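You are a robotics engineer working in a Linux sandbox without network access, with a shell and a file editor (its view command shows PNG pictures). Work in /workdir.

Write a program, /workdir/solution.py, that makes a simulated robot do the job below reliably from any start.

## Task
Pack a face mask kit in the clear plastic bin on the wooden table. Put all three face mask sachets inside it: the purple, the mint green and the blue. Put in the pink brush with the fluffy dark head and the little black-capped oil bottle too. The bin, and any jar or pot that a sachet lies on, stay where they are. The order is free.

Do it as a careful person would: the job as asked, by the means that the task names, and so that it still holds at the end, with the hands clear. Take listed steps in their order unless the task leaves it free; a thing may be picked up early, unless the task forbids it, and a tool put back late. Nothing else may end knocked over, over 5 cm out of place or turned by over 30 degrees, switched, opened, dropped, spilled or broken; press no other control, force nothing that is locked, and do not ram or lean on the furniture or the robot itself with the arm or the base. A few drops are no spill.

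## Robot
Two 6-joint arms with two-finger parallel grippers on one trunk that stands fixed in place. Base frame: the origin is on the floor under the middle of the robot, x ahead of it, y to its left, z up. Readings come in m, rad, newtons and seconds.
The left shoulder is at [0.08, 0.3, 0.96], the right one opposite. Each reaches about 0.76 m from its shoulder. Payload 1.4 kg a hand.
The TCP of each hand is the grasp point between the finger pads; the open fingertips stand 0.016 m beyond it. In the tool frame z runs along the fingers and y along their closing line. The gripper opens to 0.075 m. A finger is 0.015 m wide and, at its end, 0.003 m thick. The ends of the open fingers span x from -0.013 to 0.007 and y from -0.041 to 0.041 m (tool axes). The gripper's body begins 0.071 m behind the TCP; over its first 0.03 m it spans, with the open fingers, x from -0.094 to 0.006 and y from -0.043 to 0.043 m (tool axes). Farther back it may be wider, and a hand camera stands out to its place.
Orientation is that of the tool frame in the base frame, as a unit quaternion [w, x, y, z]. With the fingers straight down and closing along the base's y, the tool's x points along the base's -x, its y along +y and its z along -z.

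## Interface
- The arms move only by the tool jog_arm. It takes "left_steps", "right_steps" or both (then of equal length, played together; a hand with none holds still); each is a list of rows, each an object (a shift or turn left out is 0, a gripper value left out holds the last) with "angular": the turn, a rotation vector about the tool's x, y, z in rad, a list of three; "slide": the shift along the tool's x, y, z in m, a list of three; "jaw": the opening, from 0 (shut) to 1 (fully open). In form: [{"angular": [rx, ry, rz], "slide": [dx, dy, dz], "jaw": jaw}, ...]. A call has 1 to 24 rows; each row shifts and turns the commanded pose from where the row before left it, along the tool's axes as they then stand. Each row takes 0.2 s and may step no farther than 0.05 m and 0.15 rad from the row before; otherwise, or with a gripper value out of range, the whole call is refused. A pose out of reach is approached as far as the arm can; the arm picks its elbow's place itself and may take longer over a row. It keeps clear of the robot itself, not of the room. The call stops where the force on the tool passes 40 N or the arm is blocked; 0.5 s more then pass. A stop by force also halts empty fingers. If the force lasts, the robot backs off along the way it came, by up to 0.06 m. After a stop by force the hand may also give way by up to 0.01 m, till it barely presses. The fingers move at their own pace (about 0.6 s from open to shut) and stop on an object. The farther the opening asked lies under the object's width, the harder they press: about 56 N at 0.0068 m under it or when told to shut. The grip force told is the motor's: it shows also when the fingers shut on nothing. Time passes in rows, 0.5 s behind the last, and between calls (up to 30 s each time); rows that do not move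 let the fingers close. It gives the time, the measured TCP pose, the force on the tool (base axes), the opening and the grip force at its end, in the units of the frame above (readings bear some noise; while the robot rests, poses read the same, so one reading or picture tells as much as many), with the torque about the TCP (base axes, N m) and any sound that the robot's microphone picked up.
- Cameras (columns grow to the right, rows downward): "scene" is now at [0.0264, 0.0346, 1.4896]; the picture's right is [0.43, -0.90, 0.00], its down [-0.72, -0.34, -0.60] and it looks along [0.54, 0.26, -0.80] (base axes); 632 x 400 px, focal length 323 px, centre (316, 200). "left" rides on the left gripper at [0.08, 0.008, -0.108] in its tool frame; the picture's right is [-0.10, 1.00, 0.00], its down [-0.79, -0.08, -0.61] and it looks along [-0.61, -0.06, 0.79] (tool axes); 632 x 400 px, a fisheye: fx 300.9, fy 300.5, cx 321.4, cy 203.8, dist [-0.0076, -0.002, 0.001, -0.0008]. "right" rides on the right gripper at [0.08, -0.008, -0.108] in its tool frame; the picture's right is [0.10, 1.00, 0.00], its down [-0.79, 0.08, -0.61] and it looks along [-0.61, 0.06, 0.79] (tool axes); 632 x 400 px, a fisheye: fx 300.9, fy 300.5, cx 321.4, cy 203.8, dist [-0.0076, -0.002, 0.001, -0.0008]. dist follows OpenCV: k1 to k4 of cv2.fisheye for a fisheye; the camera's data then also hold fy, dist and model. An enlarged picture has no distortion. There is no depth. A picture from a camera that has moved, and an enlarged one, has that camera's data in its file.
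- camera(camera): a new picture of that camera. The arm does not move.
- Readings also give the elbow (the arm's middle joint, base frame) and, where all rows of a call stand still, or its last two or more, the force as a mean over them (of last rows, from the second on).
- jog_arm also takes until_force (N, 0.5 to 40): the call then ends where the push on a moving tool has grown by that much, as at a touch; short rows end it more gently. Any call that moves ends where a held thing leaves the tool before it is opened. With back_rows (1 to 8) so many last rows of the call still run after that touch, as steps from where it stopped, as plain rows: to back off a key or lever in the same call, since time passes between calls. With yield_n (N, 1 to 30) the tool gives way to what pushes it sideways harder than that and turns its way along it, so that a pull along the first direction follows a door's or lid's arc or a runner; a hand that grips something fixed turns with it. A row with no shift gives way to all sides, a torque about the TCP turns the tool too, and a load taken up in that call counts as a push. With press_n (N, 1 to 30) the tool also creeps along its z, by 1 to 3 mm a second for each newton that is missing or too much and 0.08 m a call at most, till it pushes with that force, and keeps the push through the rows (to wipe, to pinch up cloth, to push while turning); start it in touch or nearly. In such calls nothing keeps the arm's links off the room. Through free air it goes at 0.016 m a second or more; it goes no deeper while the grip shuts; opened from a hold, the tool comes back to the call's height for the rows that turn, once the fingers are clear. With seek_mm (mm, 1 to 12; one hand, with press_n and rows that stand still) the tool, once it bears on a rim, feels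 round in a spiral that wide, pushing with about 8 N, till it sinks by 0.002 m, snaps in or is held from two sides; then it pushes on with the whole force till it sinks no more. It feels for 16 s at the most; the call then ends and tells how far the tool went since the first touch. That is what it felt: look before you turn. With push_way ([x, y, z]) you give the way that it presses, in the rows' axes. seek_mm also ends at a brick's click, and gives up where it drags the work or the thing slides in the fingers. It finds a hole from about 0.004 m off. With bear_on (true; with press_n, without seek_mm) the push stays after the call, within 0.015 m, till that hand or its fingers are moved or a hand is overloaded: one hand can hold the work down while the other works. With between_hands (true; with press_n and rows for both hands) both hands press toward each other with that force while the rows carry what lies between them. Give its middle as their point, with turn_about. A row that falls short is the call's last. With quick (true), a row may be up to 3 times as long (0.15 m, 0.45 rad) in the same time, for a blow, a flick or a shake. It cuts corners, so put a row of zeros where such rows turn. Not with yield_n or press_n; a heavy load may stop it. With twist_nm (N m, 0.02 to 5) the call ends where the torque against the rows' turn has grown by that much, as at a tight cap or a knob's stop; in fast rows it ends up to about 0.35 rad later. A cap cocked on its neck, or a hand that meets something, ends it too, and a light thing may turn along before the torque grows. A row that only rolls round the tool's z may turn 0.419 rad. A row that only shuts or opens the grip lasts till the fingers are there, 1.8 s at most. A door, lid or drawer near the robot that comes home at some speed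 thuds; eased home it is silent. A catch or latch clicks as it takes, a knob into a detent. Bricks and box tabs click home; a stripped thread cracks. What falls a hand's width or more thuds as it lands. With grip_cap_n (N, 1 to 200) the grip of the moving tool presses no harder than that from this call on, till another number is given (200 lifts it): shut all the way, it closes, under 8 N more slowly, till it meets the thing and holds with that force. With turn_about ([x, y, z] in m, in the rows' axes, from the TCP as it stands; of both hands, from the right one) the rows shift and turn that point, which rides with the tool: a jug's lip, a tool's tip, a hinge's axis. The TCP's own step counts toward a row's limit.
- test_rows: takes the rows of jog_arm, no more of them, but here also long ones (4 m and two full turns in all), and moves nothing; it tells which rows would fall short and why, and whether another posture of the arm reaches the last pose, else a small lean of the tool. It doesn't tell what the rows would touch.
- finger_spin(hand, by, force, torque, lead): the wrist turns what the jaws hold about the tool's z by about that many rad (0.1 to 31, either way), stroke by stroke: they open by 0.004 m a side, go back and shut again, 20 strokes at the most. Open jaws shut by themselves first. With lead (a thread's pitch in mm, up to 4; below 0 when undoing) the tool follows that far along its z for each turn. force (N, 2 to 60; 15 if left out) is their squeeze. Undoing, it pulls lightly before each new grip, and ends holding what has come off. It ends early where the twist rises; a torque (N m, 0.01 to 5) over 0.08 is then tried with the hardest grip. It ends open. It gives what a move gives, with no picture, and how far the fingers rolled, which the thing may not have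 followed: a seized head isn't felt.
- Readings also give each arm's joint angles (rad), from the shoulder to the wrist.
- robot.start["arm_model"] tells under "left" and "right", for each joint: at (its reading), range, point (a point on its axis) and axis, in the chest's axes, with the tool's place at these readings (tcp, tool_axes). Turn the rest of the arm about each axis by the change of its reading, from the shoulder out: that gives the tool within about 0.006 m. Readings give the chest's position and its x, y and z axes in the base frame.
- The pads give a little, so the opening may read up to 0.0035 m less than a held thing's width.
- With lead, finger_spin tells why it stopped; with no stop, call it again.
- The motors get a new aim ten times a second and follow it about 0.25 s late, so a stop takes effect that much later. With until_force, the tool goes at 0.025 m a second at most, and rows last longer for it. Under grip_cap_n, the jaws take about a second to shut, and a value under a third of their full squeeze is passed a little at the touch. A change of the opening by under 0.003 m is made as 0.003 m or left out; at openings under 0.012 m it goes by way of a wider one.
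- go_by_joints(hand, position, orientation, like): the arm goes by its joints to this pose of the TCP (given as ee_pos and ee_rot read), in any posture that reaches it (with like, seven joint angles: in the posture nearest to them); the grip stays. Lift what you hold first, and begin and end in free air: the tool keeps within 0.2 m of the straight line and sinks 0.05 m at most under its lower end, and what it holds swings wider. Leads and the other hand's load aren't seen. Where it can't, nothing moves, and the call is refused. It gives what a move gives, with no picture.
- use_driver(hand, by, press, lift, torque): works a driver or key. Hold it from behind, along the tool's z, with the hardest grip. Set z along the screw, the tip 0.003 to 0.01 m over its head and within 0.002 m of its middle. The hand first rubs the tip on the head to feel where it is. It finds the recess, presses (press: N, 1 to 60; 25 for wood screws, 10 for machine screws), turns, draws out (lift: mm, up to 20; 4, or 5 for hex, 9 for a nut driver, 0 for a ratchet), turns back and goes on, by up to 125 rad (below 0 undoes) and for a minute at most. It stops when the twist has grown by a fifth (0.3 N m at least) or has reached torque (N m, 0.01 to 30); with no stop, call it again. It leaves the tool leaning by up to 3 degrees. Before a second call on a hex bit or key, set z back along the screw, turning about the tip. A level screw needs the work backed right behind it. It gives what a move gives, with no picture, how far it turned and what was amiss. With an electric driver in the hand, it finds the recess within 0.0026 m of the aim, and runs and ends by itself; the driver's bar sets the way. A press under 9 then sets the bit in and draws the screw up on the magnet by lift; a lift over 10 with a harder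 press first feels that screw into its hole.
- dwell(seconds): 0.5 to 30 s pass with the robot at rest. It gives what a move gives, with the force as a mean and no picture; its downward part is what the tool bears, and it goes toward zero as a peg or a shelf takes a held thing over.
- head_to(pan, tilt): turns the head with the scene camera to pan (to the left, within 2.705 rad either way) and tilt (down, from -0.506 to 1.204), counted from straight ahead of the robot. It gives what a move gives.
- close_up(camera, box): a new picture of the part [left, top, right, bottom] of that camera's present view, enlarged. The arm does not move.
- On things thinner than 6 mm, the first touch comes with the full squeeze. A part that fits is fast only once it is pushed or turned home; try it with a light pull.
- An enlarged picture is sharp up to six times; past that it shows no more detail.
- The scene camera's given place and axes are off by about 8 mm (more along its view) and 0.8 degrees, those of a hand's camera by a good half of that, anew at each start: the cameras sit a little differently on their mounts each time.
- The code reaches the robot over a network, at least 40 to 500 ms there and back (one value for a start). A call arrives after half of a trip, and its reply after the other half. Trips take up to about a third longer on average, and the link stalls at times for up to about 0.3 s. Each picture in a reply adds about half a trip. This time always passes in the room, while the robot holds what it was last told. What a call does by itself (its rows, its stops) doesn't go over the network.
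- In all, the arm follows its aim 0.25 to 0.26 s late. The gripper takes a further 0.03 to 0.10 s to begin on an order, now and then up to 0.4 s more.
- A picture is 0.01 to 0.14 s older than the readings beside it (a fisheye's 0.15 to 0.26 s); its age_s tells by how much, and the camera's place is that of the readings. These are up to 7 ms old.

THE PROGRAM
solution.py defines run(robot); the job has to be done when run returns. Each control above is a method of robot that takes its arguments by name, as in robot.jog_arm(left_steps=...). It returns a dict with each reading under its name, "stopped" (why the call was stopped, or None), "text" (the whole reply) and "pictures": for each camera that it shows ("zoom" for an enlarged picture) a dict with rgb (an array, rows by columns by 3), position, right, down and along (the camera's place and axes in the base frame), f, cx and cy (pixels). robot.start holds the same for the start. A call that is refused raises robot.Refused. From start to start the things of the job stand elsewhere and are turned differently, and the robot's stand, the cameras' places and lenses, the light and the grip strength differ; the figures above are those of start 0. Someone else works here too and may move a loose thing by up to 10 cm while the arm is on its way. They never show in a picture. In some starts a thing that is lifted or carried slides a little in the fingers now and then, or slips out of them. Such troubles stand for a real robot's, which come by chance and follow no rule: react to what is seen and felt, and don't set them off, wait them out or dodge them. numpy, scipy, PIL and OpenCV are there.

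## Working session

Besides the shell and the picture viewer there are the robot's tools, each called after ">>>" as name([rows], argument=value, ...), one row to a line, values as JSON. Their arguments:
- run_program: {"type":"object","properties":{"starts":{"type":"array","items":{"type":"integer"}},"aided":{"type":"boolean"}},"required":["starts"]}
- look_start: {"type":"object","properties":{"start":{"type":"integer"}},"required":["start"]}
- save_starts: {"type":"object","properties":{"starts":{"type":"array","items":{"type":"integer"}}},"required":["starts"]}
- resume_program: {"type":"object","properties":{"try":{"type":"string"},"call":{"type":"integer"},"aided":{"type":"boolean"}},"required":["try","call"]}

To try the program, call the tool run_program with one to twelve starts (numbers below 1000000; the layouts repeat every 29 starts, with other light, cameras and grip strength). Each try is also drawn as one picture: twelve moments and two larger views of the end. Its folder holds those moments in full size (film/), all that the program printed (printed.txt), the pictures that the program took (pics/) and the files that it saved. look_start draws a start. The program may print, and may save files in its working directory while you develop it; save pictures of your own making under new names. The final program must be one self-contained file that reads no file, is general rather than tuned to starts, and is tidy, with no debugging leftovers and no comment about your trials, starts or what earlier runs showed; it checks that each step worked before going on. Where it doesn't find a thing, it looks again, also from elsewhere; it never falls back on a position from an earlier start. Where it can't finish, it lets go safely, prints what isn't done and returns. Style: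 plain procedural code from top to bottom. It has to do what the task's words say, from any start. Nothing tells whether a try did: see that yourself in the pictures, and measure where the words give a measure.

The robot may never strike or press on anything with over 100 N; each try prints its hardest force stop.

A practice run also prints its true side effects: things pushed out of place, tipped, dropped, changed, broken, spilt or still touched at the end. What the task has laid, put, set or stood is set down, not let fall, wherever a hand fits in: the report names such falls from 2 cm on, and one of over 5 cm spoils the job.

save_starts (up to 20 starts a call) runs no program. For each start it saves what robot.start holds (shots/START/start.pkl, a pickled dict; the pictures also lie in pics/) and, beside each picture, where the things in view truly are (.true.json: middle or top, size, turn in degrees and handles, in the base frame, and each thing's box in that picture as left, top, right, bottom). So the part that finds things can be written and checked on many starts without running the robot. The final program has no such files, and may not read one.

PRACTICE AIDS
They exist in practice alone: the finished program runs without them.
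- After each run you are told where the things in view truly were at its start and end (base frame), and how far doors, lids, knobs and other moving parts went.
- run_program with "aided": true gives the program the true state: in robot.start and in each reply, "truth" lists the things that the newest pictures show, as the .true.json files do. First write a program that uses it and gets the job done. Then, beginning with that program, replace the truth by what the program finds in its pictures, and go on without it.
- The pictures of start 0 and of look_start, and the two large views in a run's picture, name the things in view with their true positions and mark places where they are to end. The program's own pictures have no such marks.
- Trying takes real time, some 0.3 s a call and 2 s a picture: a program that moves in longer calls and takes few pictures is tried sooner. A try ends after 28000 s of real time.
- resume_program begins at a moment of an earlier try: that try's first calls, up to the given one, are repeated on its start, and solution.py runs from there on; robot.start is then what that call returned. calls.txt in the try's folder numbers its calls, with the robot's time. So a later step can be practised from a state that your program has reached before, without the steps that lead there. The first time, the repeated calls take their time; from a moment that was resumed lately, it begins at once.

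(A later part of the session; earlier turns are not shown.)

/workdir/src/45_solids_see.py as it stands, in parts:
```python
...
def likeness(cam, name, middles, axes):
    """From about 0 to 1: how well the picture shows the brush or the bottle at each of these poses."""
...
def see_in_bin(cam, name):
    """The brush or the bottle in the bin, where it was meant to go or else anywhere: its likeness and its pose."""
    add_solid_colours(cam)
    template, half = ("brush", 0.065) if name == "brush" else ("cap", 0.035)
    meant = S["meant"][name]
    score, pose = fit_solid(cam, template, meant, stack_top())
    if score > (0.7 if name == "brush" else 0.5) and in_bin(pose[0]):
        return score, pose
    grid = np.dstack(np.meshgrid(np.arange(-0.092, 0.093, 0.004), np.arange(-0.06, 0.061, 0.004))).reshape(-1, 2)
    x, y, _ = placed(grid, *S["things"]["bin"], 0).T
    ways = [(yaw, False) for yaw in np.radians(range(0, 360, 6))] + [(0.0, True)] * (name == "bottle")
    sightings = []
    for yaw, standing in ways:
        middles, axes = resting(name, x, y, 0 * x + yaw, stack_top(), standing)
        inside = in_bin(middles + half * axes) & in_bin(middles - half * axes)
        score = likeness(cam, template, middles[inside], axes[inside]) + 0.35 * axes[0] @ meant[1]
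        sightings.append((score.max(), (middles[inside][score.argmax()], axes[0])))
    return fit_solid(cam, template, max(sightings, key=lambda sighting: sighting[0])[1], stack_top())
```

```bash
cd /workdir && cat src/70_job.py; cat t47.py
```

```text
# ---------------------------------------------------------------- taking and setting down

SACHET_SQUEEZE = 6.5
SOLID_SQUEEZE = 40.0
LEAST_WIDTH = {"brush": 0.007, "bottle": 0.014, **dict.fromkeys(TINTS, 0.0004)}


def shut(hand, squeeze):
    jog(hand, [{"jaw": 0.0}, {}, {}, {}], grip_cap_n=squeeze)


def holds(hand, name):
    return gap_of(hand) > LEAST_WIDTH[name] and S["reading"][hand + "_grip_force"] > 1.5


def check_hold(hand, name):
    if not holds(hand, name):
        raise Failed("the fingers are empty")


def carry(hand, load, tcp, axes):
    swing(hand, solve(hand, tcp, axes)[0], load)
    settle(hand, tcp, axes, 0.003)
    check_hold(hand, load["name"])


def withdraw(hand):
    """Let go, draw the hand back and up, and park it."""
    for _ in range(3):
        try:
            tcp, axes = tool(hand)
            if tcp[2] < 0.93 and np.abs(joints(hand) - PARK[hand]).max() > 0.2:
                set_gap(hand, gap_of(hand) + 0.012)
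                straight(hand, tcp - 0.035 * axes[:, 2] + np.array([[0.005], [0.08]]) * UP, [axes, axes], 0.06)
            return park(hand)
        except Failed as failure:
            print(f"{hand} arm: {failure}")


def take_sachet(name, hand, grip, pick):
    """Pinch a sachet by an end that overhangs its jar."""
    sachet = S["things"][name]
    set_gap(hand, PINCH_GAP)
    tcp, axes = pick_path(sachet, *pick, grip)
    swing(hand, solve(hand, tcp[0], axes[0])[0])
    cam = hand_picture(hand)
    seen, _, edges = fit_sachet(cam, name, sachet, 1e-4)
    near = np.linalg.norm((seen - sachet)[:3] * [1, 1, 0.08]) < 0.015
    if still_there(name, sachet, near and shows_corner(cam, seen, edges)):
        sachet = seen
    tcp, axes = pick_path(sachet, *pick, grip)
    straight(hand, tcp[1], axes[1])
    settle(hand, tcp[1], axes[1], 0.004)
    straight(hand, tcp[2], axes[2], 0.05)
    settle(hand, tcp[2], axes[2], 0.003)
    shut(hand, SACHET_SQUEEZE)
    check_hold(hand, name)
    at, turned = tool(hand)
    level = frame(sachet[2] + pick[0], pick[1])
    grip = (np.arctan2(*(level.T @ turned[:, 2])[1::-1]), grip[1], (at[:2] - sachet[:2]) @ level[:2, 1])
    return {"name": name, "grip": grip, "lift": (tcp[2:], axes[2:])}


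def lay_sachet(hand, load):
    """Lower a hanging sachet into the bin and drape it on the floor."""
    cost, way = best_lay(hand, load["grip"])
    if cost == np.inf:
        raise Failed("no way to lay it was found")
    tcp, axes = lay_path(*way, load["grip"])
    carry(hand, load, tcp[0], axes[0])
    check_bin()
    straight(hand, tcp[1], axes[1], 0.06)
    straight(hand, tcp[2], axes[2], 0.06)
    straight(hand, tcp[3:6], axes[3:6], 0.06)
    settle(hand, tcp[5], axes[5], 0.004)
    set_gap(hand, RELEASE_GAP)
    straight(hand, tcp[6], axes[6], 0.06)


def take_solid(name, hand, grip):
    """Grip the brush by its handle or the bottle by its cap."""
    set_gap(hand, TAKE_GAP[name])
    way = best_take(hand, name, grip)[1]
    tcp, axes = take_path(name, *way, grip)
    swing(hand, solve(hand, tcp[0], axes[0])[0])
    cam = hand_picture(hand)
    add_solid_colours(cam)
    middle, axis = S["things"][name]
    score, (seen, seen_axis) = fit_solid(cam, "cap" if axis[2] > 0.7 else name, (middle, axis), TABLE)
    ray = (seen - cam["position"]) / np.linalg.norm(seen - cam["position"])
    off = np.cross(ray, np.cross(seen - middle, ray))
    if still_there(name, middle, score > 0.6 and np.linalg.norm(off) < 0.013 and seen_axis @ axis > 0.985):
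        S["things"][name] = middle + 0.7 * off * [1, 1, 0], axis
        tcp, axes = take_path(name, *way, grip)
    near = 1 if name == "bottle" else 2
    straight(hand, tcp[near], axes[near], 0.08)
    settle(hand, tcp[near], axes[near])
    straight(hand, tcp[3], axes[3], 0.05)
    settle(hand, tcp[3], axes[3])
    shut(hand, SOLID_SQUEEZE)
    check_hold(hand, name)
    return dict(solid_load(name, grip, *tool(hand)), lift=(tcp[3:], axes[3:]))


def set_solid_down(hand, load):
    """Set the brush or the bottle down in the bin."""
    name = load["name"]
    cost, place, roll = best_set_down(hand, load, load["places"])
    if cost == np.inf:
        raise Failed("no way to set it down was found")
    S["meant"][name] = pose_in_bin(name, place, load["standing"])
    tcp, axes = set_down_path(load, place, roll)
    carry(hand, load, tcp[0], axes[0])
    check_bin()
    for i, within in ((1, 0.003), (2, 0.002)):
        straight(hand, tcp[i], axes[i], 0.06)
        settle(hand, tcp[i], axes[i], within)
    creep_down(hand, tcp[3])
    check_hold(hand, name)
    set_gap(hand, load["gap"])
    straight(hand, tcp[2::-2], axes[2::-2], 0.06)


def stand_aside(hand, load):
    """Raise a load and swing it out of the head camera's view of the bin."""
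    tcp, axes = tool(hand)
    straight(hand, tcp + max(load["lift"][0][-1, 2] + 0.02 - tcp[2], 0.01) * UP, axes, 0.06)
    swing(hand, np.r_[min(joints(hand)[0], -0.45), joints(hand)[1:]], load)


def deliver(hand, load):
    """Lift a load and bring it to its place. After a mishap, back away and try anew; in the end, put it back."""
    name, (tcp, axes) = load["name"], load["lift"]
    S["meant"][name] = S["things"].pop(name)
    S["taken"][name] = S["things"]["bin"], S["bin view"]
    straight(hand, tcp[1:], axes[1:], 0.07)
    for attempt in range(4):
        try:
            if attempt:
                stand_aside(hand, load)
                survey([])
            check_hold(hand, name)
            return lay_sachet(hand, load) if name in TINTS else set_solid_down(hand, load)
        except Failed:
            S["reading"] = S["robot"].dwell(seconds=1.0)
            if not holds(hand, name):
                raise
    stand_aside(hand, load)
    carry(hand, load, tcp[-1], axes[-1])
    straight(hand, tcp[-2::-1], axes[-2::-1], 0.05)
    raise Failed("it could not be brought to its place")


# ---------------------------------------------------------------- the job

def pack_solid(name):
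    places = bin_places(name)
    _, hand, grip = plan_solid(name, places)
    if hand is None:
        raise Failed("no way to take it was found")
    deliver(hand, dict(take_solid(name, hand, grip), places=places))
    park(hand)


def pack_sachet(name):
    _, hand, grip, pick = plan_sachet(name)
    if hand is None:
        raise Failed("no way to take it was found")
    deliver(hand, take_sachet(name, hand, grip, pick))
    park(hand)


def prepare():
    """Fold the arms away, find the things, and calibrate the cameras and the arms."""
    for hand in SIDE:
        tcp, axes = tool(hand)
        straight(hand, tcp + 0.09 * UP, axes, 0.2)
        park(hand)
    first_look()
    survey(KIT)
    for hand in SIDE:
        calibrate_arm(hand)
        park(hand)


def next_thing(tries):
    """What to pack next: a fallen bottle goes on top, and whatever keeps failing waits for the rest."""
    fallen = "bottle" in S["things"] and S["things"]["bottle"][1][2] < 0.7
    on_top = ("bottle", "brush") if fallen else ("brush",)
    left = [name for name in KIT if name not in S["packed"] and tries[name] < 6]
    return min(left, key=lambda name: (tries[name] // 3, name in on_top), default=None)


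def pack_kit():
    """Look, pack the next thing that is not in the bin, and look again."""
    tries = dict.fromkeys(KIT, 0)
    while True:
        survey([name for name in KIT if name not in TINTS or name not in S["packed"]])
        name = next_thing(tries)
        while name and name not in S["things"]:
            if not search_by_hand(name):
                print(f"{KIT[name]}: not found")
                tries[name] += 3
            name = next_thing(tries)
        if name is None:
            return
        tries[name] += 1
        try:
            (pack_sachet if name in TINTS else pack_solid)(name)
        except Failed as failure:
            print(f"{KIT[name]}: {failure}")
            for hand in SIDE:
                withdraw(hand)


def run(robot):
    S.clear()
    S.update(robot=robot, reading=robot.start, things={}, taken={}, meant={}, doubted={}, packed=set(), cast={},
             middle=np.array([0.51, 0.18, TABLE]), head=None, head_fix=np.zeros(6),
             arm_fix={hand: np.zeros(15) for hand in SIDE}, views={hand: [] for hand in SIDE})
    try:
        prepare()
        pack_kit()
    except (Failed, robot.Refused) as failure:
        print(f"Stopped: {failure}")
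        for hand in SIDE:
            withdraw(hand)
    left_out = [KIT[name] for name in KIT if name not in S["packed"]]
    print("Not in the bin: " + ", ".join(left_out) if left_out else "The kit is packed.")
import os
from t34 import *
from multiprocessing import Pool
np.set_printoptions(precision=2,suppress=True,linewidth=200)
def one(r):
    run=os.path.basename(r); T0,L,St=pickle.load(open(f'{r}/log.pkl','rb')); P=pics(run)
    log=open(f'{r}/log.txt').read()
    ns=[n for n in sorted(P) if 'measure_bin' in P[n][1] and 'zoom' in P[n][0]]
    n1=int(re.search(r"#(\d+) see_in_bin \['bottle'\]",log)[1])
    after=max(n for n in ns if n<=n1); take=int(re.search(r"#(\d+) take_solid \['bottle",log)[1]); before=max(n for n in ns if n<take)
    bins={int(m[1]):np.array(m[2].split(),float) for m in re.finditer(r"#(\d+) search_bin \[\] \(\[([^\]]*)\]",log)}
    out=[]
    for n,name,packed in ((after,'bottle',{'blue'}),(before,'bottle',{'blue'}),(ns[0],'bottle',set()),(ns[-1],'brush',set(TINTS)),(after,'brush',{'blue'})):
        cam=load(run,n,P,St); S['things']={'bin':bins[n]}; S['packed']=packed; S['meant']={name:pose_in_bin(name,np.r_[CORNERS[n%4],0],True) if name=='bottle' else pose_in_bin(name,np.r_[0,0,0.5],False)}
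        sc,(m,a)=see_in_bin(cam,name); out.append(sc)
        if len(out)==1: out+=list(np.abs(local(m,*bins[n]))*1e3)+[a[2]]
    return run,np.array(out)
if __name__=='__main__':
    for x in Pool(2).map(one,sorted(glob.glob('runs/0[23][39]_start9*'))): print(*x)
```

```bash
cd /workdir && python3 - <<'E'
p='src/45_solids_see.py'
s=open(p).read()
old="""        score = likeness(cam, template, middles[inside], axes[inside]) + 0.35 * axes[0] @ meant[1]
"""
new="""        score = likeness(cam, template, middles[inside], axes[inside])
        score += 0.35 * axes[0] @ meant[1] if name == "bottle" else 0
"""
assert old in s
open(p,'w').write(s.replace(old,new))
E
./build.sh && timeout 500 python3 t47.py | tail -26; ./build.sh final; awk 'length>120' solution.py | wc -l
```

```text
1623 solution.py
029_start9311 [ 0.85 87.97 44.5   1.    0.11  0.    1.    0.06]
029_start9312 [ 1.   84.18 48.47  1.    0.02  0.    0.95  0.09]
029_start9313 [ 1.   80.02 41.84  1.    0.11  0.01  0.85  0.09]
029_start9314 [ 0.11 23.97 49.3   1.    0.11  0.    0.97  0.02]
029_start9315 [ 0.87 87.48 42.14  1.    0.14  0.    0.97  0.06]
029_start9317 [ 0.93 89.73 41.76  1.    0.11  0.    0.84  0.11]
029_start9318 [ 0.91 88.29 42.22  1.    0.1   0.    0.99  0.1 ]
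029_start9319 [ 0.84 86.23 44.08  1.    0.11  0.    0.99  0.09]
029_start9320 [ 0.99 69.69 43.83  1.    0.11  0.    0.98  0.06]
029_start9326 [ 0.78 87.02 44.44  1.    0.16  0.06  1.    0.03]
029_start9327 [ 0.91 89.81 45.61  1.    0.11  0.    0.98  0.09]
029_start9329 [ 0.91 91.52 44.12  1.    0.09  0.    0.93  0.11]
033_start9338 [ 0.93 87.62 40.92  1.    0.09  0.    1.    0.09]
033_start9339 [ 0.95 83.44 40.24  1.    0.04  0.01  0.73  0.11]
033_start9343 [ 0.97 86.61 35.73  1.    0.11  0.    0.71  0.07]
033_start9345 [ 0.62 88.87 42.68  1.    0.11  0.02  0.99  0.06]
033_start9347 [ 0.91 90.08 40.35  1.    0.1   0.    1.    0.09]
033_start9349 [ 0.98 75.43 40.96  1.    0.12  0.    0.99  0.07]
033_start9351 [ 0.99 74.66 42.84  1.    0.1   0.    0.98  0.11]
033_start9359 [ 0.92 91.12 40.68  1.    0.11  0.    1.    0.07]
033_start9360 [ 0.97 87.26 42.42  1.    0.09  0.01  1.    0.11]
033_start9361 [ 0.96 85.11 49.74  1.    0.02  0.02  0.98  0.1 ]
033_start9362 [ 0.99 75.55 42.82  1.    0.15  0.03  0.98  0.06]
033_start9363 [ 0.91 89.5  44.99  1.    0.11  0.    1.    0.06]
1572 solution.py
0
```

```bash
cd /workdir && cat src/40_see.py
```

```text
# ---------------------------------------------------------------- cameras

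# Colours as (log red/green, log blue/green).
TINTS = {"blue": np.array([-0.165, 0.23]), "mint": np.array([-0.18, 0.0]), "purple": np.array([0.125, 0.215])}
GREY = np.array([-0.06, 0.01])
WOOD = np.array([0.053, -0.285])
PINK = np.array([0.34, 0.18])
SACHET_EDGE, SACHET_NORMAL = outline(*SACHET_HALF, 0.012)


def project(cam, points):
    d = points - cam["position"]
    x, y, z = d @ cam["right"], d @ cam["down"], d @ cam["along"]
    if "dist" in cam:
        r = np.hypot(x, y) + 1e-9
        angle = np.arctan2(r, z)
        scale = angle * np.polyval(np.r_[cam["dist"][::-1], 1], angle ** 2) / r
    else:
        scale = 1 / np.maximum(z, 1e-3)
    return np.stack([cam["cx"] + cam["f"] * x * scale, cam["cy"] + cam.get("fy", cam["f"]) * y * scale], -1)


def rays(cam, pixels):
    x = (pixels[..., 0] - cam["cx"]) / cam["f"]
    y = (pixels[..., 1] - cam["cy"]) / cam.get("fy", cam["f"])
    z = np.ones_like(x)
    if "dist" in cam:
        angle = r = np.hypot(x, y) + 1e-9
        for _ in range(4):
            angle = r / np.polyval(np.r_[cam["dist"][::-1], 1], angle ** 2)
        x, y, z = x * np.sin(angle) / r, y * np.sin(angle) / r, np.cos(angle)
    d = np.stack([x, y, z], -1) @ np.array([cam["right"], cam["down"], cam["along"]])
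    return d / np.linalg.norm(d, axis=-1, keepdims=True)


def on_plane(cam, pixels, z):
    d = rays(cam, np.asarray(pixels, float))
    return cam["position"] + d * ((z - cam["position"][2]) / np.minimum(d[..., 2], -1e-3))[..., None]


def read_at(image, pixels):
    flat = pixels.reshape(-1 if pixels.ndim > 2 else 1, pixels.shape[-2], 2).astype(np.float32)
    return cv2.remap(image, flat[..., 0], flat[..., 1], cv2.INTER_LINEAR).reshape(pixels.shape[:-1] + image.shape[2:])


def shifted(cam, shift, turn, about):
    return dict(cam, position=about + shift + turn @ (cam["position"] - about),
                **{axis: turn @ cam[axis] for axis in ("right", "down", "along")})


def remounted(cam, fix):
    """The camera moved by a shift and a turn that are given in its own axes."""
    axes = np.column_stack([cam["right"], cam["down"], cam["along"]])
    return shifted(cam, axes @ fix[:3], rot(axes @ fix[3:]), cam["position"])


def arm_corrected(hand, cam, q, fix):
    """A hand camera where it really is: fix holds joint offsets, a shift and the mount's error."""
    (p0, p1), (a, b) = chain(hand, np.array([q, q + fix[:6]]))[:2]
    return shifted(remounted(cam, fix[9:]), p1 - p0 + fix[6:9], b @ a.T, p0)


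def colour_cast(tints):
    """The shift of colours that best explains a wide picture's grey room and wooden table."""
    edges = np.arange(-0.35, 0.351, 0.005), np.arange(-0.22, 0.221, 0.005)
    votes = sum(weight * np.sqrt(cv2.GaussianBlur(np.histogram2d(*(tints - colour).T, edges)[0], (0, 0), 6))
                for colour, weight in ((GREY, 1.0), (WOOD, 0.7)))
    return np.array([edge[i] + 0.0025 for edge, i in zip(edges, np.unravel_index(votes.argmax(), votes.shape))])


def developed(picture, camera):
    """A picture with its brightness and its colours, freed of the camera's cast."""
    cam = dict(picture)
    logs = np.log(cv2.GaussianBlur(cam["rgb"].astype(np.float32), (0, 0), 1.2) + 1)
    tint = logs[..., [0, 2]] - logs[..., 1:2]
    cam["light"] = np.exp(logs).mean(2)
    if camera not in S["cast"]:
        S["cast"][camera] = colour_cast(tint[cam["light"] > 30])
    cam["tint"] = (tint - S["cast"][camera]).astype(np.float32)
    cam["free"] = np.ones(cam["light"].shape, np.uint8)
    return cam


def aim_head(point):
    """Turn the head to a point, unless it looks there already, and keep its wide picture."""
    d = np.asarray(point) - [0.0, 0.0, 1.49]
    aim = float(np.arctan2(d[1], d[0])), float(np.clip(np.arctan2(-d[2], np.hypot(d[0], d[1])), 0.3, 1.15))
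    if aim != S["head"]:
        S["head"] = aim
        S["robot"].head_to(pan=aim[0], tilt=aim[1])
        S["view"] = developed(S["robot"].camera(camera="scene")["pictures"]["scene"], "scene")


def zoom(point, half, raw=False):
    """An enlarged head picture that reaches half (m) above and below a point."""
    for turned in (False, True):
        view = S["view"]
        height, width = view["light"].shape
        u, v = project(view, np.asarray(point))
        b = max(half * view["f"] / max((point - view["position"]) @ view["along"], 0.2), height / 12)
        a = b * width / height
        if turned or (0.8 * b < u < width - 0.8 * b and 0.8 * b < v < height - 0.8 * b):
            break
        aim_head(point)
    a, b = min(a, width / 2), min(b, height / 2)
    u, v = np.clip(u, a, width - a), np.clip(v, b, height - b)
    box = [int(u - a), int(v - b), int(u + a), int(v + b)]
    cam = developed(S["robot"].close_up(camera="scene", box=box)["pictures"]["zoom"], "scene")
    return cam if raw else remounted(cam, S["head_fix"])


def closer(cam, point, half, raw=False):
    """A closer look at a point of this picture; that of a hand camera is close enough as it is."""
    return cam if "dist" in cam else zoom(point, half, raw)


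def hand_picture(hand, raw=False):
    """A picture of the hand's camera at rest, with the gripper and the lens's rim masked."""
    S["reading"] = S["robot"].dwell(seconds=0.5)
    cam = developed(S["robot"].camera(camera=hand)["pictures"][hand], hand)
    tcp, axes = chain(hand, joints(hand))[:2]
    spheres = hand_spheres(gap_of(hand))
    for side in (1, -1):
        finger = spheres[(spheres[:, 3] == 0) & (side * spheres[:, 1] > 0), :3]
        inner = finger * [1, 0, 1] + [0, side * gap_of(hand) / 2, 0]
        pixels = project(cam, tcp + np.vstack([finger, inner]) @ axes.T)
        cv2.fillConvexPoly(cam["free"], cv2.convexHull(pixels.astype(np.int32)), 0)
    body = np.array(list(itertools.product((0.007, -0.1), (-0.05, 0.0, 0.05), (-0.068, -0.1))))
    cv2.fillConvexPoly(cam["free"], cv2.convexHull(project(cam, tcp + body @ axes.T).astype(np.int32)), 0)
    v, u = np.indices(cam["free"].shape)
    cam["free"][rays(cam, np.dstack([u, v])) @ cam["along"] < 0.5] = 0
    cam["free"] = cv2.erode(cam["free"], np.ones((25, 25), np.uint8))
    return cam if raw else arm_corrected(hand, cam, joints(hand), S["arm_fix"][hand])


def blobs(mask, least=20):
    """The pixel lists of a mask's connected parts, the largest first."""
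    count, labels, stats, _ = cv2.connectedComponentsWithStats(mask.astype(np.uint8))
    order = sorted(range(1, count), key=lambda i: -stats[i, cv2.CC_STAT_AREA])
    return [np.argwhere(labels == i)[:, ::-1] for i in order[:40] if stats[i, cv2.CC_STAT_AREA] >= least]


def opened(mask, size=3):
    return cv2.morphologyEx(mask.astype(np.uint8), cv2.MORPH_OPEN, np.ones((size, size), np.uint8))


def in_reach(point):
    return 0.2 < point[0] < 0.95 and min(np.linalg.norm((point - shoulder(hand))[:2]) for hand in SIDE) < 0.85


# ---------------------------------------------------------------- seeing sachets

def colour_map(cam, name):
    """From 0 to 1: how much more a pixel looks like this sachet than like anything else."""
    others = [tint for key, tint in TINTS.items() if key != name] + [GREY, WOOD, (GREY + WOOD) / 2, PINK]
    own = np.linalg.norm(cam["tint"] - TINTS[name], axis=2)
    other = np.min([np.linalg.norm(cam["tint"] - tint, axis=2) for tint in others], 0)
    value = np.clip(0.5 + (other - own) / 0.08, 0, 1) * np.clip((0.25 - own) / 0.05, 0, 1)
    return (value * (cam["light"] > 20)).astype(np.float32)


def sachet_edges(cam, inside, sachet, reach):
    """Look for the sachet's edge across its expected outline: indices, pixels found, normals."""
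    expected = project(cam, placed(SACHET_EDGE, *sachet))
    along = project(cam, placed(SACHET_EDGE + 0.002 * SACHET_NORMAL[:, ::-1] * [1, -1], *sachet)) - expected
    along /= np.linalg.norm(along, axis=1, keepdims=True) + 1e-9
    normal = along[:, ::-1] * [1, -1]
    outward = project(cam, placed(SACHET_EDGE + 0.002 * SACHET_NORMAL, *sachet)) - expected
    normal *= np.sign((normal * outward).sum(1))[:, None]
    steps = np.arange(-reach - 4, reach + 4.1, 0.5)
    across = expected[:, None] + steps[:, None] * normal[:, None]
    colour, within = [np.mean([read_at(image, across + k * along[:, None]) for k in range(-2, 3)], 0)
                      for image in (cam["rgb"].astype(np.float32), inside)]
    slope = np.linalg.norm(cv2.filter2D(colour, -1, np.float32([[-1, -2, -3, -3, -2, 0, 2, 3, 3, 2, 1]])), axis=2)
    leaving = within[:, 1:-15] - within[:, 15:-1]
    rows = np.arange(len(expected))
    j = (slope[:, 8:-8] * np.clip(leaving, 0, 1)).argmax(1)
    good = leaving[rows, j] > 0.35
    j += 8
    for _ in range(3):
        j += np.argmax([slope[rows, j - 1], slope[rows, j], slope[rows, j + 1]], 0) - 1
    a, b, c = slope[rows, j - 1], slope[rows, j], slope[rows, j + 1]
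    offset = steps[j] + 0.5 * np.clip(0.5 * (a - c) / np.minimum(a - 2 * b + c, -1e-6), -1, 1)
    found = expected + offset[:, None] * normal
    good &= read_at(cv2.erode(cam["free"], np.ones((9, 9), np.uint8), borderValue=0), found) > 0
    return np.flatnonzero(good), found[good], normal[good]


def edge_misfit(cam, sachet, edges):
    index, found, normal = edges
    return ((project(cam, placed(SACHET_EDGE[index], *sachet)) - found) * normal).sum(1)


def fit_sachet(cam, name, guess, height_play):
    """Fit the sachet's outline: (x, y, yaw, z), the share of the outline that fits, the edges."""
    inside = colour_map(cam, name)
    pose, play = np.array(guess, float), np.array([0.05, 0.05, 0.5, height_play])
    for reach in (20, 8, 3, 2):
        edges = sachet_edges(cam, inside, pose, reach)
        fit = least_squares(lambda p: np.r_[edge_misfit(cam, p, edges), (p - guess) / play], pose,
                            loss="soft_l1" if reach > 8 else "cauchy", f_scale=max(reach / 4, 0.7),
                            x_scale=[0.01, 0.01, 0.1, min(height_play, 0.01)])
        pose = fit.x
    return pose, (np.abs(fit.fun[:-4]) < 1.5).sum() / len(SACHET_EDGE), edges


def shows_corner(cam, sachet, edges):
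    """Whether half of an end and half of a long side of the sachet show where this pose has them."""
    fitting = edges[0][np.abs(edge_misfit(cam, sachet, edges)) < 1.5]
    return (np.abs(SACHET_NORMAL[fitting]).sum(0) > np.abs(SACHET_NORMAL).sum(0) / 4).all()


def sachet_guesses(cam, name, z):
    """Rough poses of the patches in this sachet's colour, the likeliest first."""
    guesses = []
    mask = cv2.morphologyEx(opened(colour_map(cam, name) * cam["free"] > 0.5), cv2.MORPH_CLOSE, np.ones((5, 5)))
    for pixels in blobs(mask, 60):
        points = on_plane(cam, pixels, z)
        (x, y), (a, b), angle = cv2.minAreaRect(points[:, :2].astype(np.float32))
        misfit = abs(np.log((max(a, b) + 1e-6) / 0.158)) + abs(np.log((min(a, b) + 1e-6) / 0.115))
        if misfit < 1.2 and in_reach(np.array([x, y, z])):
            guesses.append((misfit, np.array([x, y, np.radians(angle + 90 * (b > a)), z])))
    return [pose for _, pose in sorted(guesses, key=lambda guess: guess[0])]


def find_sachet(name, cam, raw=False):
    """Find a sachet in a wide picture and measure it in an enlarged one: pose, picture, edges."""
    z = np.mean(SACHET_HEIGHTS)
    for rough in sachet_guesses(cam, name, z)[:3]:
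        close = closer(cam, rough[[0, 1, 3]], 0.11, raw)
        for guess in sachet_guesses(close, name, z)[:1]:
            pose, share, edges = fit_sachet(close, name, guess, 0.1)
            if share > 0.6 and TABLE - 0.04 < pose[3] < TABLE + 0.15:
                return pose, close, edges
    return None


# ---------------------------------------------------------------- calibration

def calibrate_head(sightings):
    """Fit the head camera's mount and the sachets' poses to the sachets' known size and heights."""
    start = np.array([seen[0][0] for seen in sightings.values()])
    spread = np.array([0.005, 0.005, 0.008, 0.01, 0.01, 0.01])

    def fit(poses, height_play):
        def misfit(x):
            now = x[6:].reshape(-1, 4)
            parts = [edge_misfit(remounted(cam, x[:6]), pose, edges)
                     for pose, seen in zip(now, sightings.values()) for _, cam, edges in seen]
            return np.concatenate(parts + [0.3 * x[:6] / spread, (now[:, 3] - poses[:, 3]) / height_play])
        return least_squares(misfit, np.r_[np.zeros(6), poses.ravel()], loss="soft_l1", f_scale=0.5, x_scale=0.01).x

    poses = fit(start, 1.0)[6:].reshape(-1, 4)
    levels = np.array(SACHET_HEIGHTS + (TABLE + SACHET_THICK / 2,))
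    common = min(np.arange(-0.03, 0.03, 0.001),
                 key=lambda dz: np.abs(poses[:, 3:] + dz - levels).min(1).sum() + 0.3 * abs(dz))
    poses[:, 3] = levels[np.abs(poses[:, 3:] + common - levels).argmin(1)]
    x = fit(poses, 1e-5)
    S["head_fix"] = x[:6]
    for name, pose in zip(sightings, x[6:].reshape(-1, 4)):
        S["things"][name] = pose
        if pose[3] > TABLE + 0.02:
            S["things"][name + " support"] = pose[[0, 1, 3]] - 0.003 * UP


def match_sachets(hand, raw):
    """Match the known sachets' outlines in a hand picture whose camera may be degrees off."""
    cam = arm_corrected(hand, raw, joints(hand), S["arm_fix"][hand])
    tcp = tool(hand)[0]
    sachets = {name: S["things"][name] for name in TINTS if name in S["things"]}
    maps = {name: colour_map(cam, name) * cam["free"] for name in sachets}

    def moved(x):
        return shifted(cam, x[:3], rot(x[3:]), tcp)

    def overlap(x):
        trial = moved(x)
        return sum(read_at(maps[name], project(trial, placed(SACHET_EDGE + d * SACHET_NORMAL, *pose))).sum() * sign
                   for name, pose in sachets.items() for d, sign in ((-0.006, 1), (-0.02, 1), (0.006, -1)))

    turns = np.arange(-0.15, 0.151, 0.015)
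    x = max((np.r_[0, 0, 0, a * cam["right"] + b * cam["down"]] for a in turns for b in turns), key=overlap)
    for reach in (12, 6, 3, 2):
        seen = [(pose, sachet_edges(moved(x), maps[name], pose, reach)) for name, pose in sachets.items()]
        seen = [(pose, edges) for pose, edges in seen if len(edges[0]) > 25]
        if not seen:
            break
        x = least_squares(lambda x: np.concatenate([edge_misfit(moved(x), *pair) for pair in seen]
                                                   + [x[:3] / 0.03, x[3:] / 0.15]),
                          x, loss="cauchy", f_scale=max(reach / 4, 0.7), x_scale=[0.01] * 3 + [0.05] * 3).x
    return seen


def fit_arm(hand):
    """Fit joint offsets, shift and camera mount to all of this arm's views; gives the median misfit."""
    spread = np.array([0.02, 0.03, 0.03, 0.08, 0.04, 0.05] + [0.02] * 3 + [0.003, 0.003, 0.005] + [0.006] * 3)

    def misfit(x):
        parts = [x]
        for raw, q, seen in S["views"][hand]:
            cam = arm_corrected(hand, raw, q, x * spread)
            parts += [edge_misfit(cam, *pair)[::3] for pair in seen]
        return np.concatenate(parts)

    x = least_squares(misfit, S["arm_fix"][hand] / spread, loss="soft_l1", f_scale=2.0, max_nfev=15).x
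    fit = least_squares(misfit, x, loss="cauchy", f_scale=1.5, max_nfev=15)
    S["arm_fix"][hand] = fit.x * spread
    return np.median(np.abs(fit.fun[len(spread):]))


def viewing_postures(hand, targets, count, rng):
    """Joint readings, as unlike each other as can be, from which the hand camera sees one of these points."""
    n = 4000
    axes = rot(rng.uniform(-1.3, 1.3, (n, 1)) * UP) @ rot(rng.uniform(1.85, np.pi, (n, 1)) * [0, 1, 0]) \
        @ rot(rng.uniform(-np.pi, np.pi, (n, 1)) * UP)
    look = np.einsum("nij,nj->ni", axes, np.column_stack([np.full(n, -0.28), rng.uniform(-0.4, 0.4, n), np.ones(n)]))
    look /= np.linalg.norm(look, axis=1, keepdims=True)
    tcp = targets[rng.integers(len(targets), size=n)] - look * rng.uniform(0.23, 0.3, (n, 1)) - axes @ [0.08, 0, -0.108]
    q, margin = solve(hand, tcp, axes)
    spheres = hand_spheres(FULL_GAP)
    lowest = (tcp[:, 2:] + axes[:, 2] @ spheres[:, :3].T - spheres[:, 3]).min(1)
    q = q[(margin > 0.12) & (look[:, 2] < -0.55) & (lowest > SACHET_HEIGHTS[1] + 0.04) & (tcp[:, 2] < 1.08)]
    chosen = []
    for _ in range(min(count, len(q))):
        apart = np.min([np.linalg.norm((q - other) * [1.5, 1.5, 1, 1, 1, 0.5], axis=1)
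                        for other in chosen or [q.mean(0)]], 0)
        chosen.append(q[apart.argmax()])
    return chosen


def swing_to_nearest(hand, postures):
    """Go to the nearest of these postures and strike it off the list."""
    swing(hand, postures.pop(np.argmin([np.abs(q - joints(hand)).max() for q in postures])), room=0.04)


def calibrate_arm(hand):
    """Look at the sachets from many postures until the arm's errors are known."""
    rng = np.random.default_rng(0)
    sachets = np.array([S["things"][name][[0, 1, 3]] for name in TINTS if name in S["things"]])
    for count in (8, 5, 5):
        postures = viewing_postures(hand, sachets, count, rng)
        while postures:
            swing_to_nearest(hand, postures)
            raw = hand_picture(hand, raw=True)
            seen = match_sachets(hand, raw)
            if seen:
                S["views"][hand].append((raw, joints(hand), seen))
        if len(S["views"][hand]) >= 6 and fit_arm(hand) < 1.2:
            return
    raise Failed(f"the {hand} arm could not be calibrated")


# ---------------------------------------------------------------- seeing the bin

def ridge_maps(cam):
    """Second derivatives of the picture, scaled so that the bin's thin dark lines stand out."""
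    red = cam["rgb"][..., 0].astype(np.float32)
    sigma = max(0.9, 0.0016 * cam["f"] / 0.8)
    smooth = cv2.GaussianBlur(red, (0, 0), sigma) / (cv2.GaussianBlur(red, (0, 0), 8 * sigma) + 5)
    return np.dstack([cv2.Sobel(smooth, -1, *order, ksize=3) * sigma ** 2 / 4 for order in ((2, 0), (1, 1), (0, 2))])


def plane_ridges(cam, maps, points):
    """At points of a level plane: quadratic forms that give the curvature across a line of any heading."""
    pixels = project(cam, points)
    (xu, xv), (yu, yv) = [np.moveaxis(project(cam, points + d) - pixels, -1, 0) for d in 0.002 * np.eye(3)[:2]]
    uu, uv, vv = np.moveaxis(read_at(maps, pixels), -1, 0)
    pairs = ((xu, xv, xu, xv), (xu, xv, yu, yv), (yu, yv, yu, yv))
    curve = [uu * av * bv - uv * (au * bv + av * bu) + vv * au * bu for au, av, bu, bv in pairs]
    return np.float32(curve), np.float32([au * bu + av * bv for au, av, bu, bv in pairs])


def line_strength(curve, metric, yaw):
    """From -1 to 1: how much of a dark line runs through each point in this heading."""
    mix = np.float32([np.cos(yaw) ** 2, np.sin(2 * yaw), np.sin(yaw) ** 2])
    bent, scale = [sum(part * weight for part, weight in zip(form, mix)) for form in (curve, metric)]
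    return np.tanh(bent / (0.03 * scale + 1e-9))


def bin_lines(cam, maps, pose):
    """The line strength on the rim's four sides, on its four corners and on the foot's four sides."""
    def strength(points, turn, z):
        return line_strength(*plane_ridges(cam, maps, placed(points, *pose, z)), pose[2] + turn)

    def sides(shape, z):
        points, normals = outline(*shape, 0.004)
        lines = strength(points, np.pi / 2 * normals[:, 0], z)
        return [lines[(normals == side).all(1)].mean() for side in ((1, 0), (0, 1), (-1, 0), (0, -1))]

    angles = (np.arange(4)[:, None] + np.linspace(0.1, 0.9, 7)) * np.pi / 2
    out = heading(angles)[..., :2]
    arcs = np.sign(out) * (np.array(BIN_RIM[:2]) - BIN_RIM[2]) + BIN_RIM[2] * out
    corners = strength(arcs, angles + np.pi / 2, BIN_TOP - 0.001).mean(1)
    return np.array([sides(BIN_RIM, BIN_TOP - 0.001), corners, sides(BIN_FOOT, TABLE + 0.0015)])


def bin_votes(levels, turned, yaw, step):
    """For each cell of a grid that is turned by yaw: how well a bin with its middle there meets dark lines."""
    score = 0
    for (half_x, half_y, corner), weight, forms in levels:
        for axis, (half, length) in enumerate(((half_y, half_x), (half_x, half_y))):
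            line = read_at(line_strength(*forms, yaw + axis * np.pi / 2), turned)
            size = 2 * int((length - corner) / step) + 1
            line = cv2.blur(cv2.dilate(line, np.ones((1, 2) if axis else (2, 1))), (1, size) if axis else (size, 1))
            a, b = [np.roll(line, sign * round(half / step), axis) for sign in (1, -1)]
            score = score + weight * (a + b + np.minimum(a, b))
    along, across = np.round((np.array(BIN_RIM[:2]) - 0.3 * BIN_RIM[2]) / step).astype(int)
    for slant in (1, -1):
        line = cv2.dilate(read_at(line_strength(*levels[0][2], yaw - slant * np.pi / 4), turned), np.ones((3, 3)))
        line = cv2.filter2D(line, -1, np.eye(5)[::-slant] / 5)
        score = score + sum(np.roll(line, (sign * slant * across, sign * along), (0, 1)) for sign in (1, -1))
    return score


def search_bin(cam, middle, radius, yaws):
    """The best fit of the bin's rim and foot round a place: its pose and the strength of its lines."""
    maps, step = ridge_maps(cam), 0.002
    cells = np.arange(-radius - 0.11, radius + 0.11, step)
    grid = np.dstack(np.meshgrid(cells, cells))
    levels = [(shape, weight, plane_ridges(cam, maps, placed(grid, middle[0], middle[1], 0, z)))
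              for shape, z, weight in ((BIN_RIM, BIN_TOP - 0.001, 1), (BIN_FOOT, TABLE + 0.0015, 0.3))]
    found = []
    for yaw in yaws:
        turned = (placed(grid, -cells[0], -cells[0], yaw, 0)[..., :2] / step).astype(np.float32)
        score = np.where(np.hypot(grid[..., 0], grid[..., 1]) > radius, -9, bin_votes(levels, turned, yaw, step))
        best = np.unravel_index(score.argmax(), score.shape)
        found.append((score[best], np.r_[placed(grid[best], middle[0], middle[1], yaw, 0)[:2], yaw]))
    simplex = np.vstack([np.zeros(3), np.diag([0.002, 0.002, 0.02])])
    fits = [minimize(lambda p: -bin_lines(cam, maps, p).sum(1) @ [1, 0.7, 0.3], pose, method="Nelder-Mead",
                     options={"initial_simplex": pose + simplex, "xatol": 2e-4, "fatol": 1e-3})
            for _, pose in sorted(found, key=lambda pair: -pair[0])[:3]]
    pose = min(fits, key=lambda fit: fit.fun).x
    return pose, bin_lines(cam, maps, pose)


def find_bin(cam):
    """Find the bin in a wide picture and measure it in an enlarged one."""
    middle = on_plane(cam, np.array(cam["light"].shape[::-1]) / 2, BIN_TOP)
    rough = search_bin(cam, middle, 0.36, np.radians(np.arange(0, 180, 3)))[0]
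    return measure_bin(rough)


def measure_bin(rough):
    """The bin's pose and the enlarged picture that shows it, if it is near this rough pose."""
    close = zoom(np.r_[rough[:2], TABLE + 0.04], 0.15)
    pose, lines = search_bin(close, rough, 0.03, rough[2] + np.radians(np.arange(-12, 13, 2)))
    return (pose, close) if np.sort(lines[:2].ravel())[2:].mean() > 0.7 else None
```

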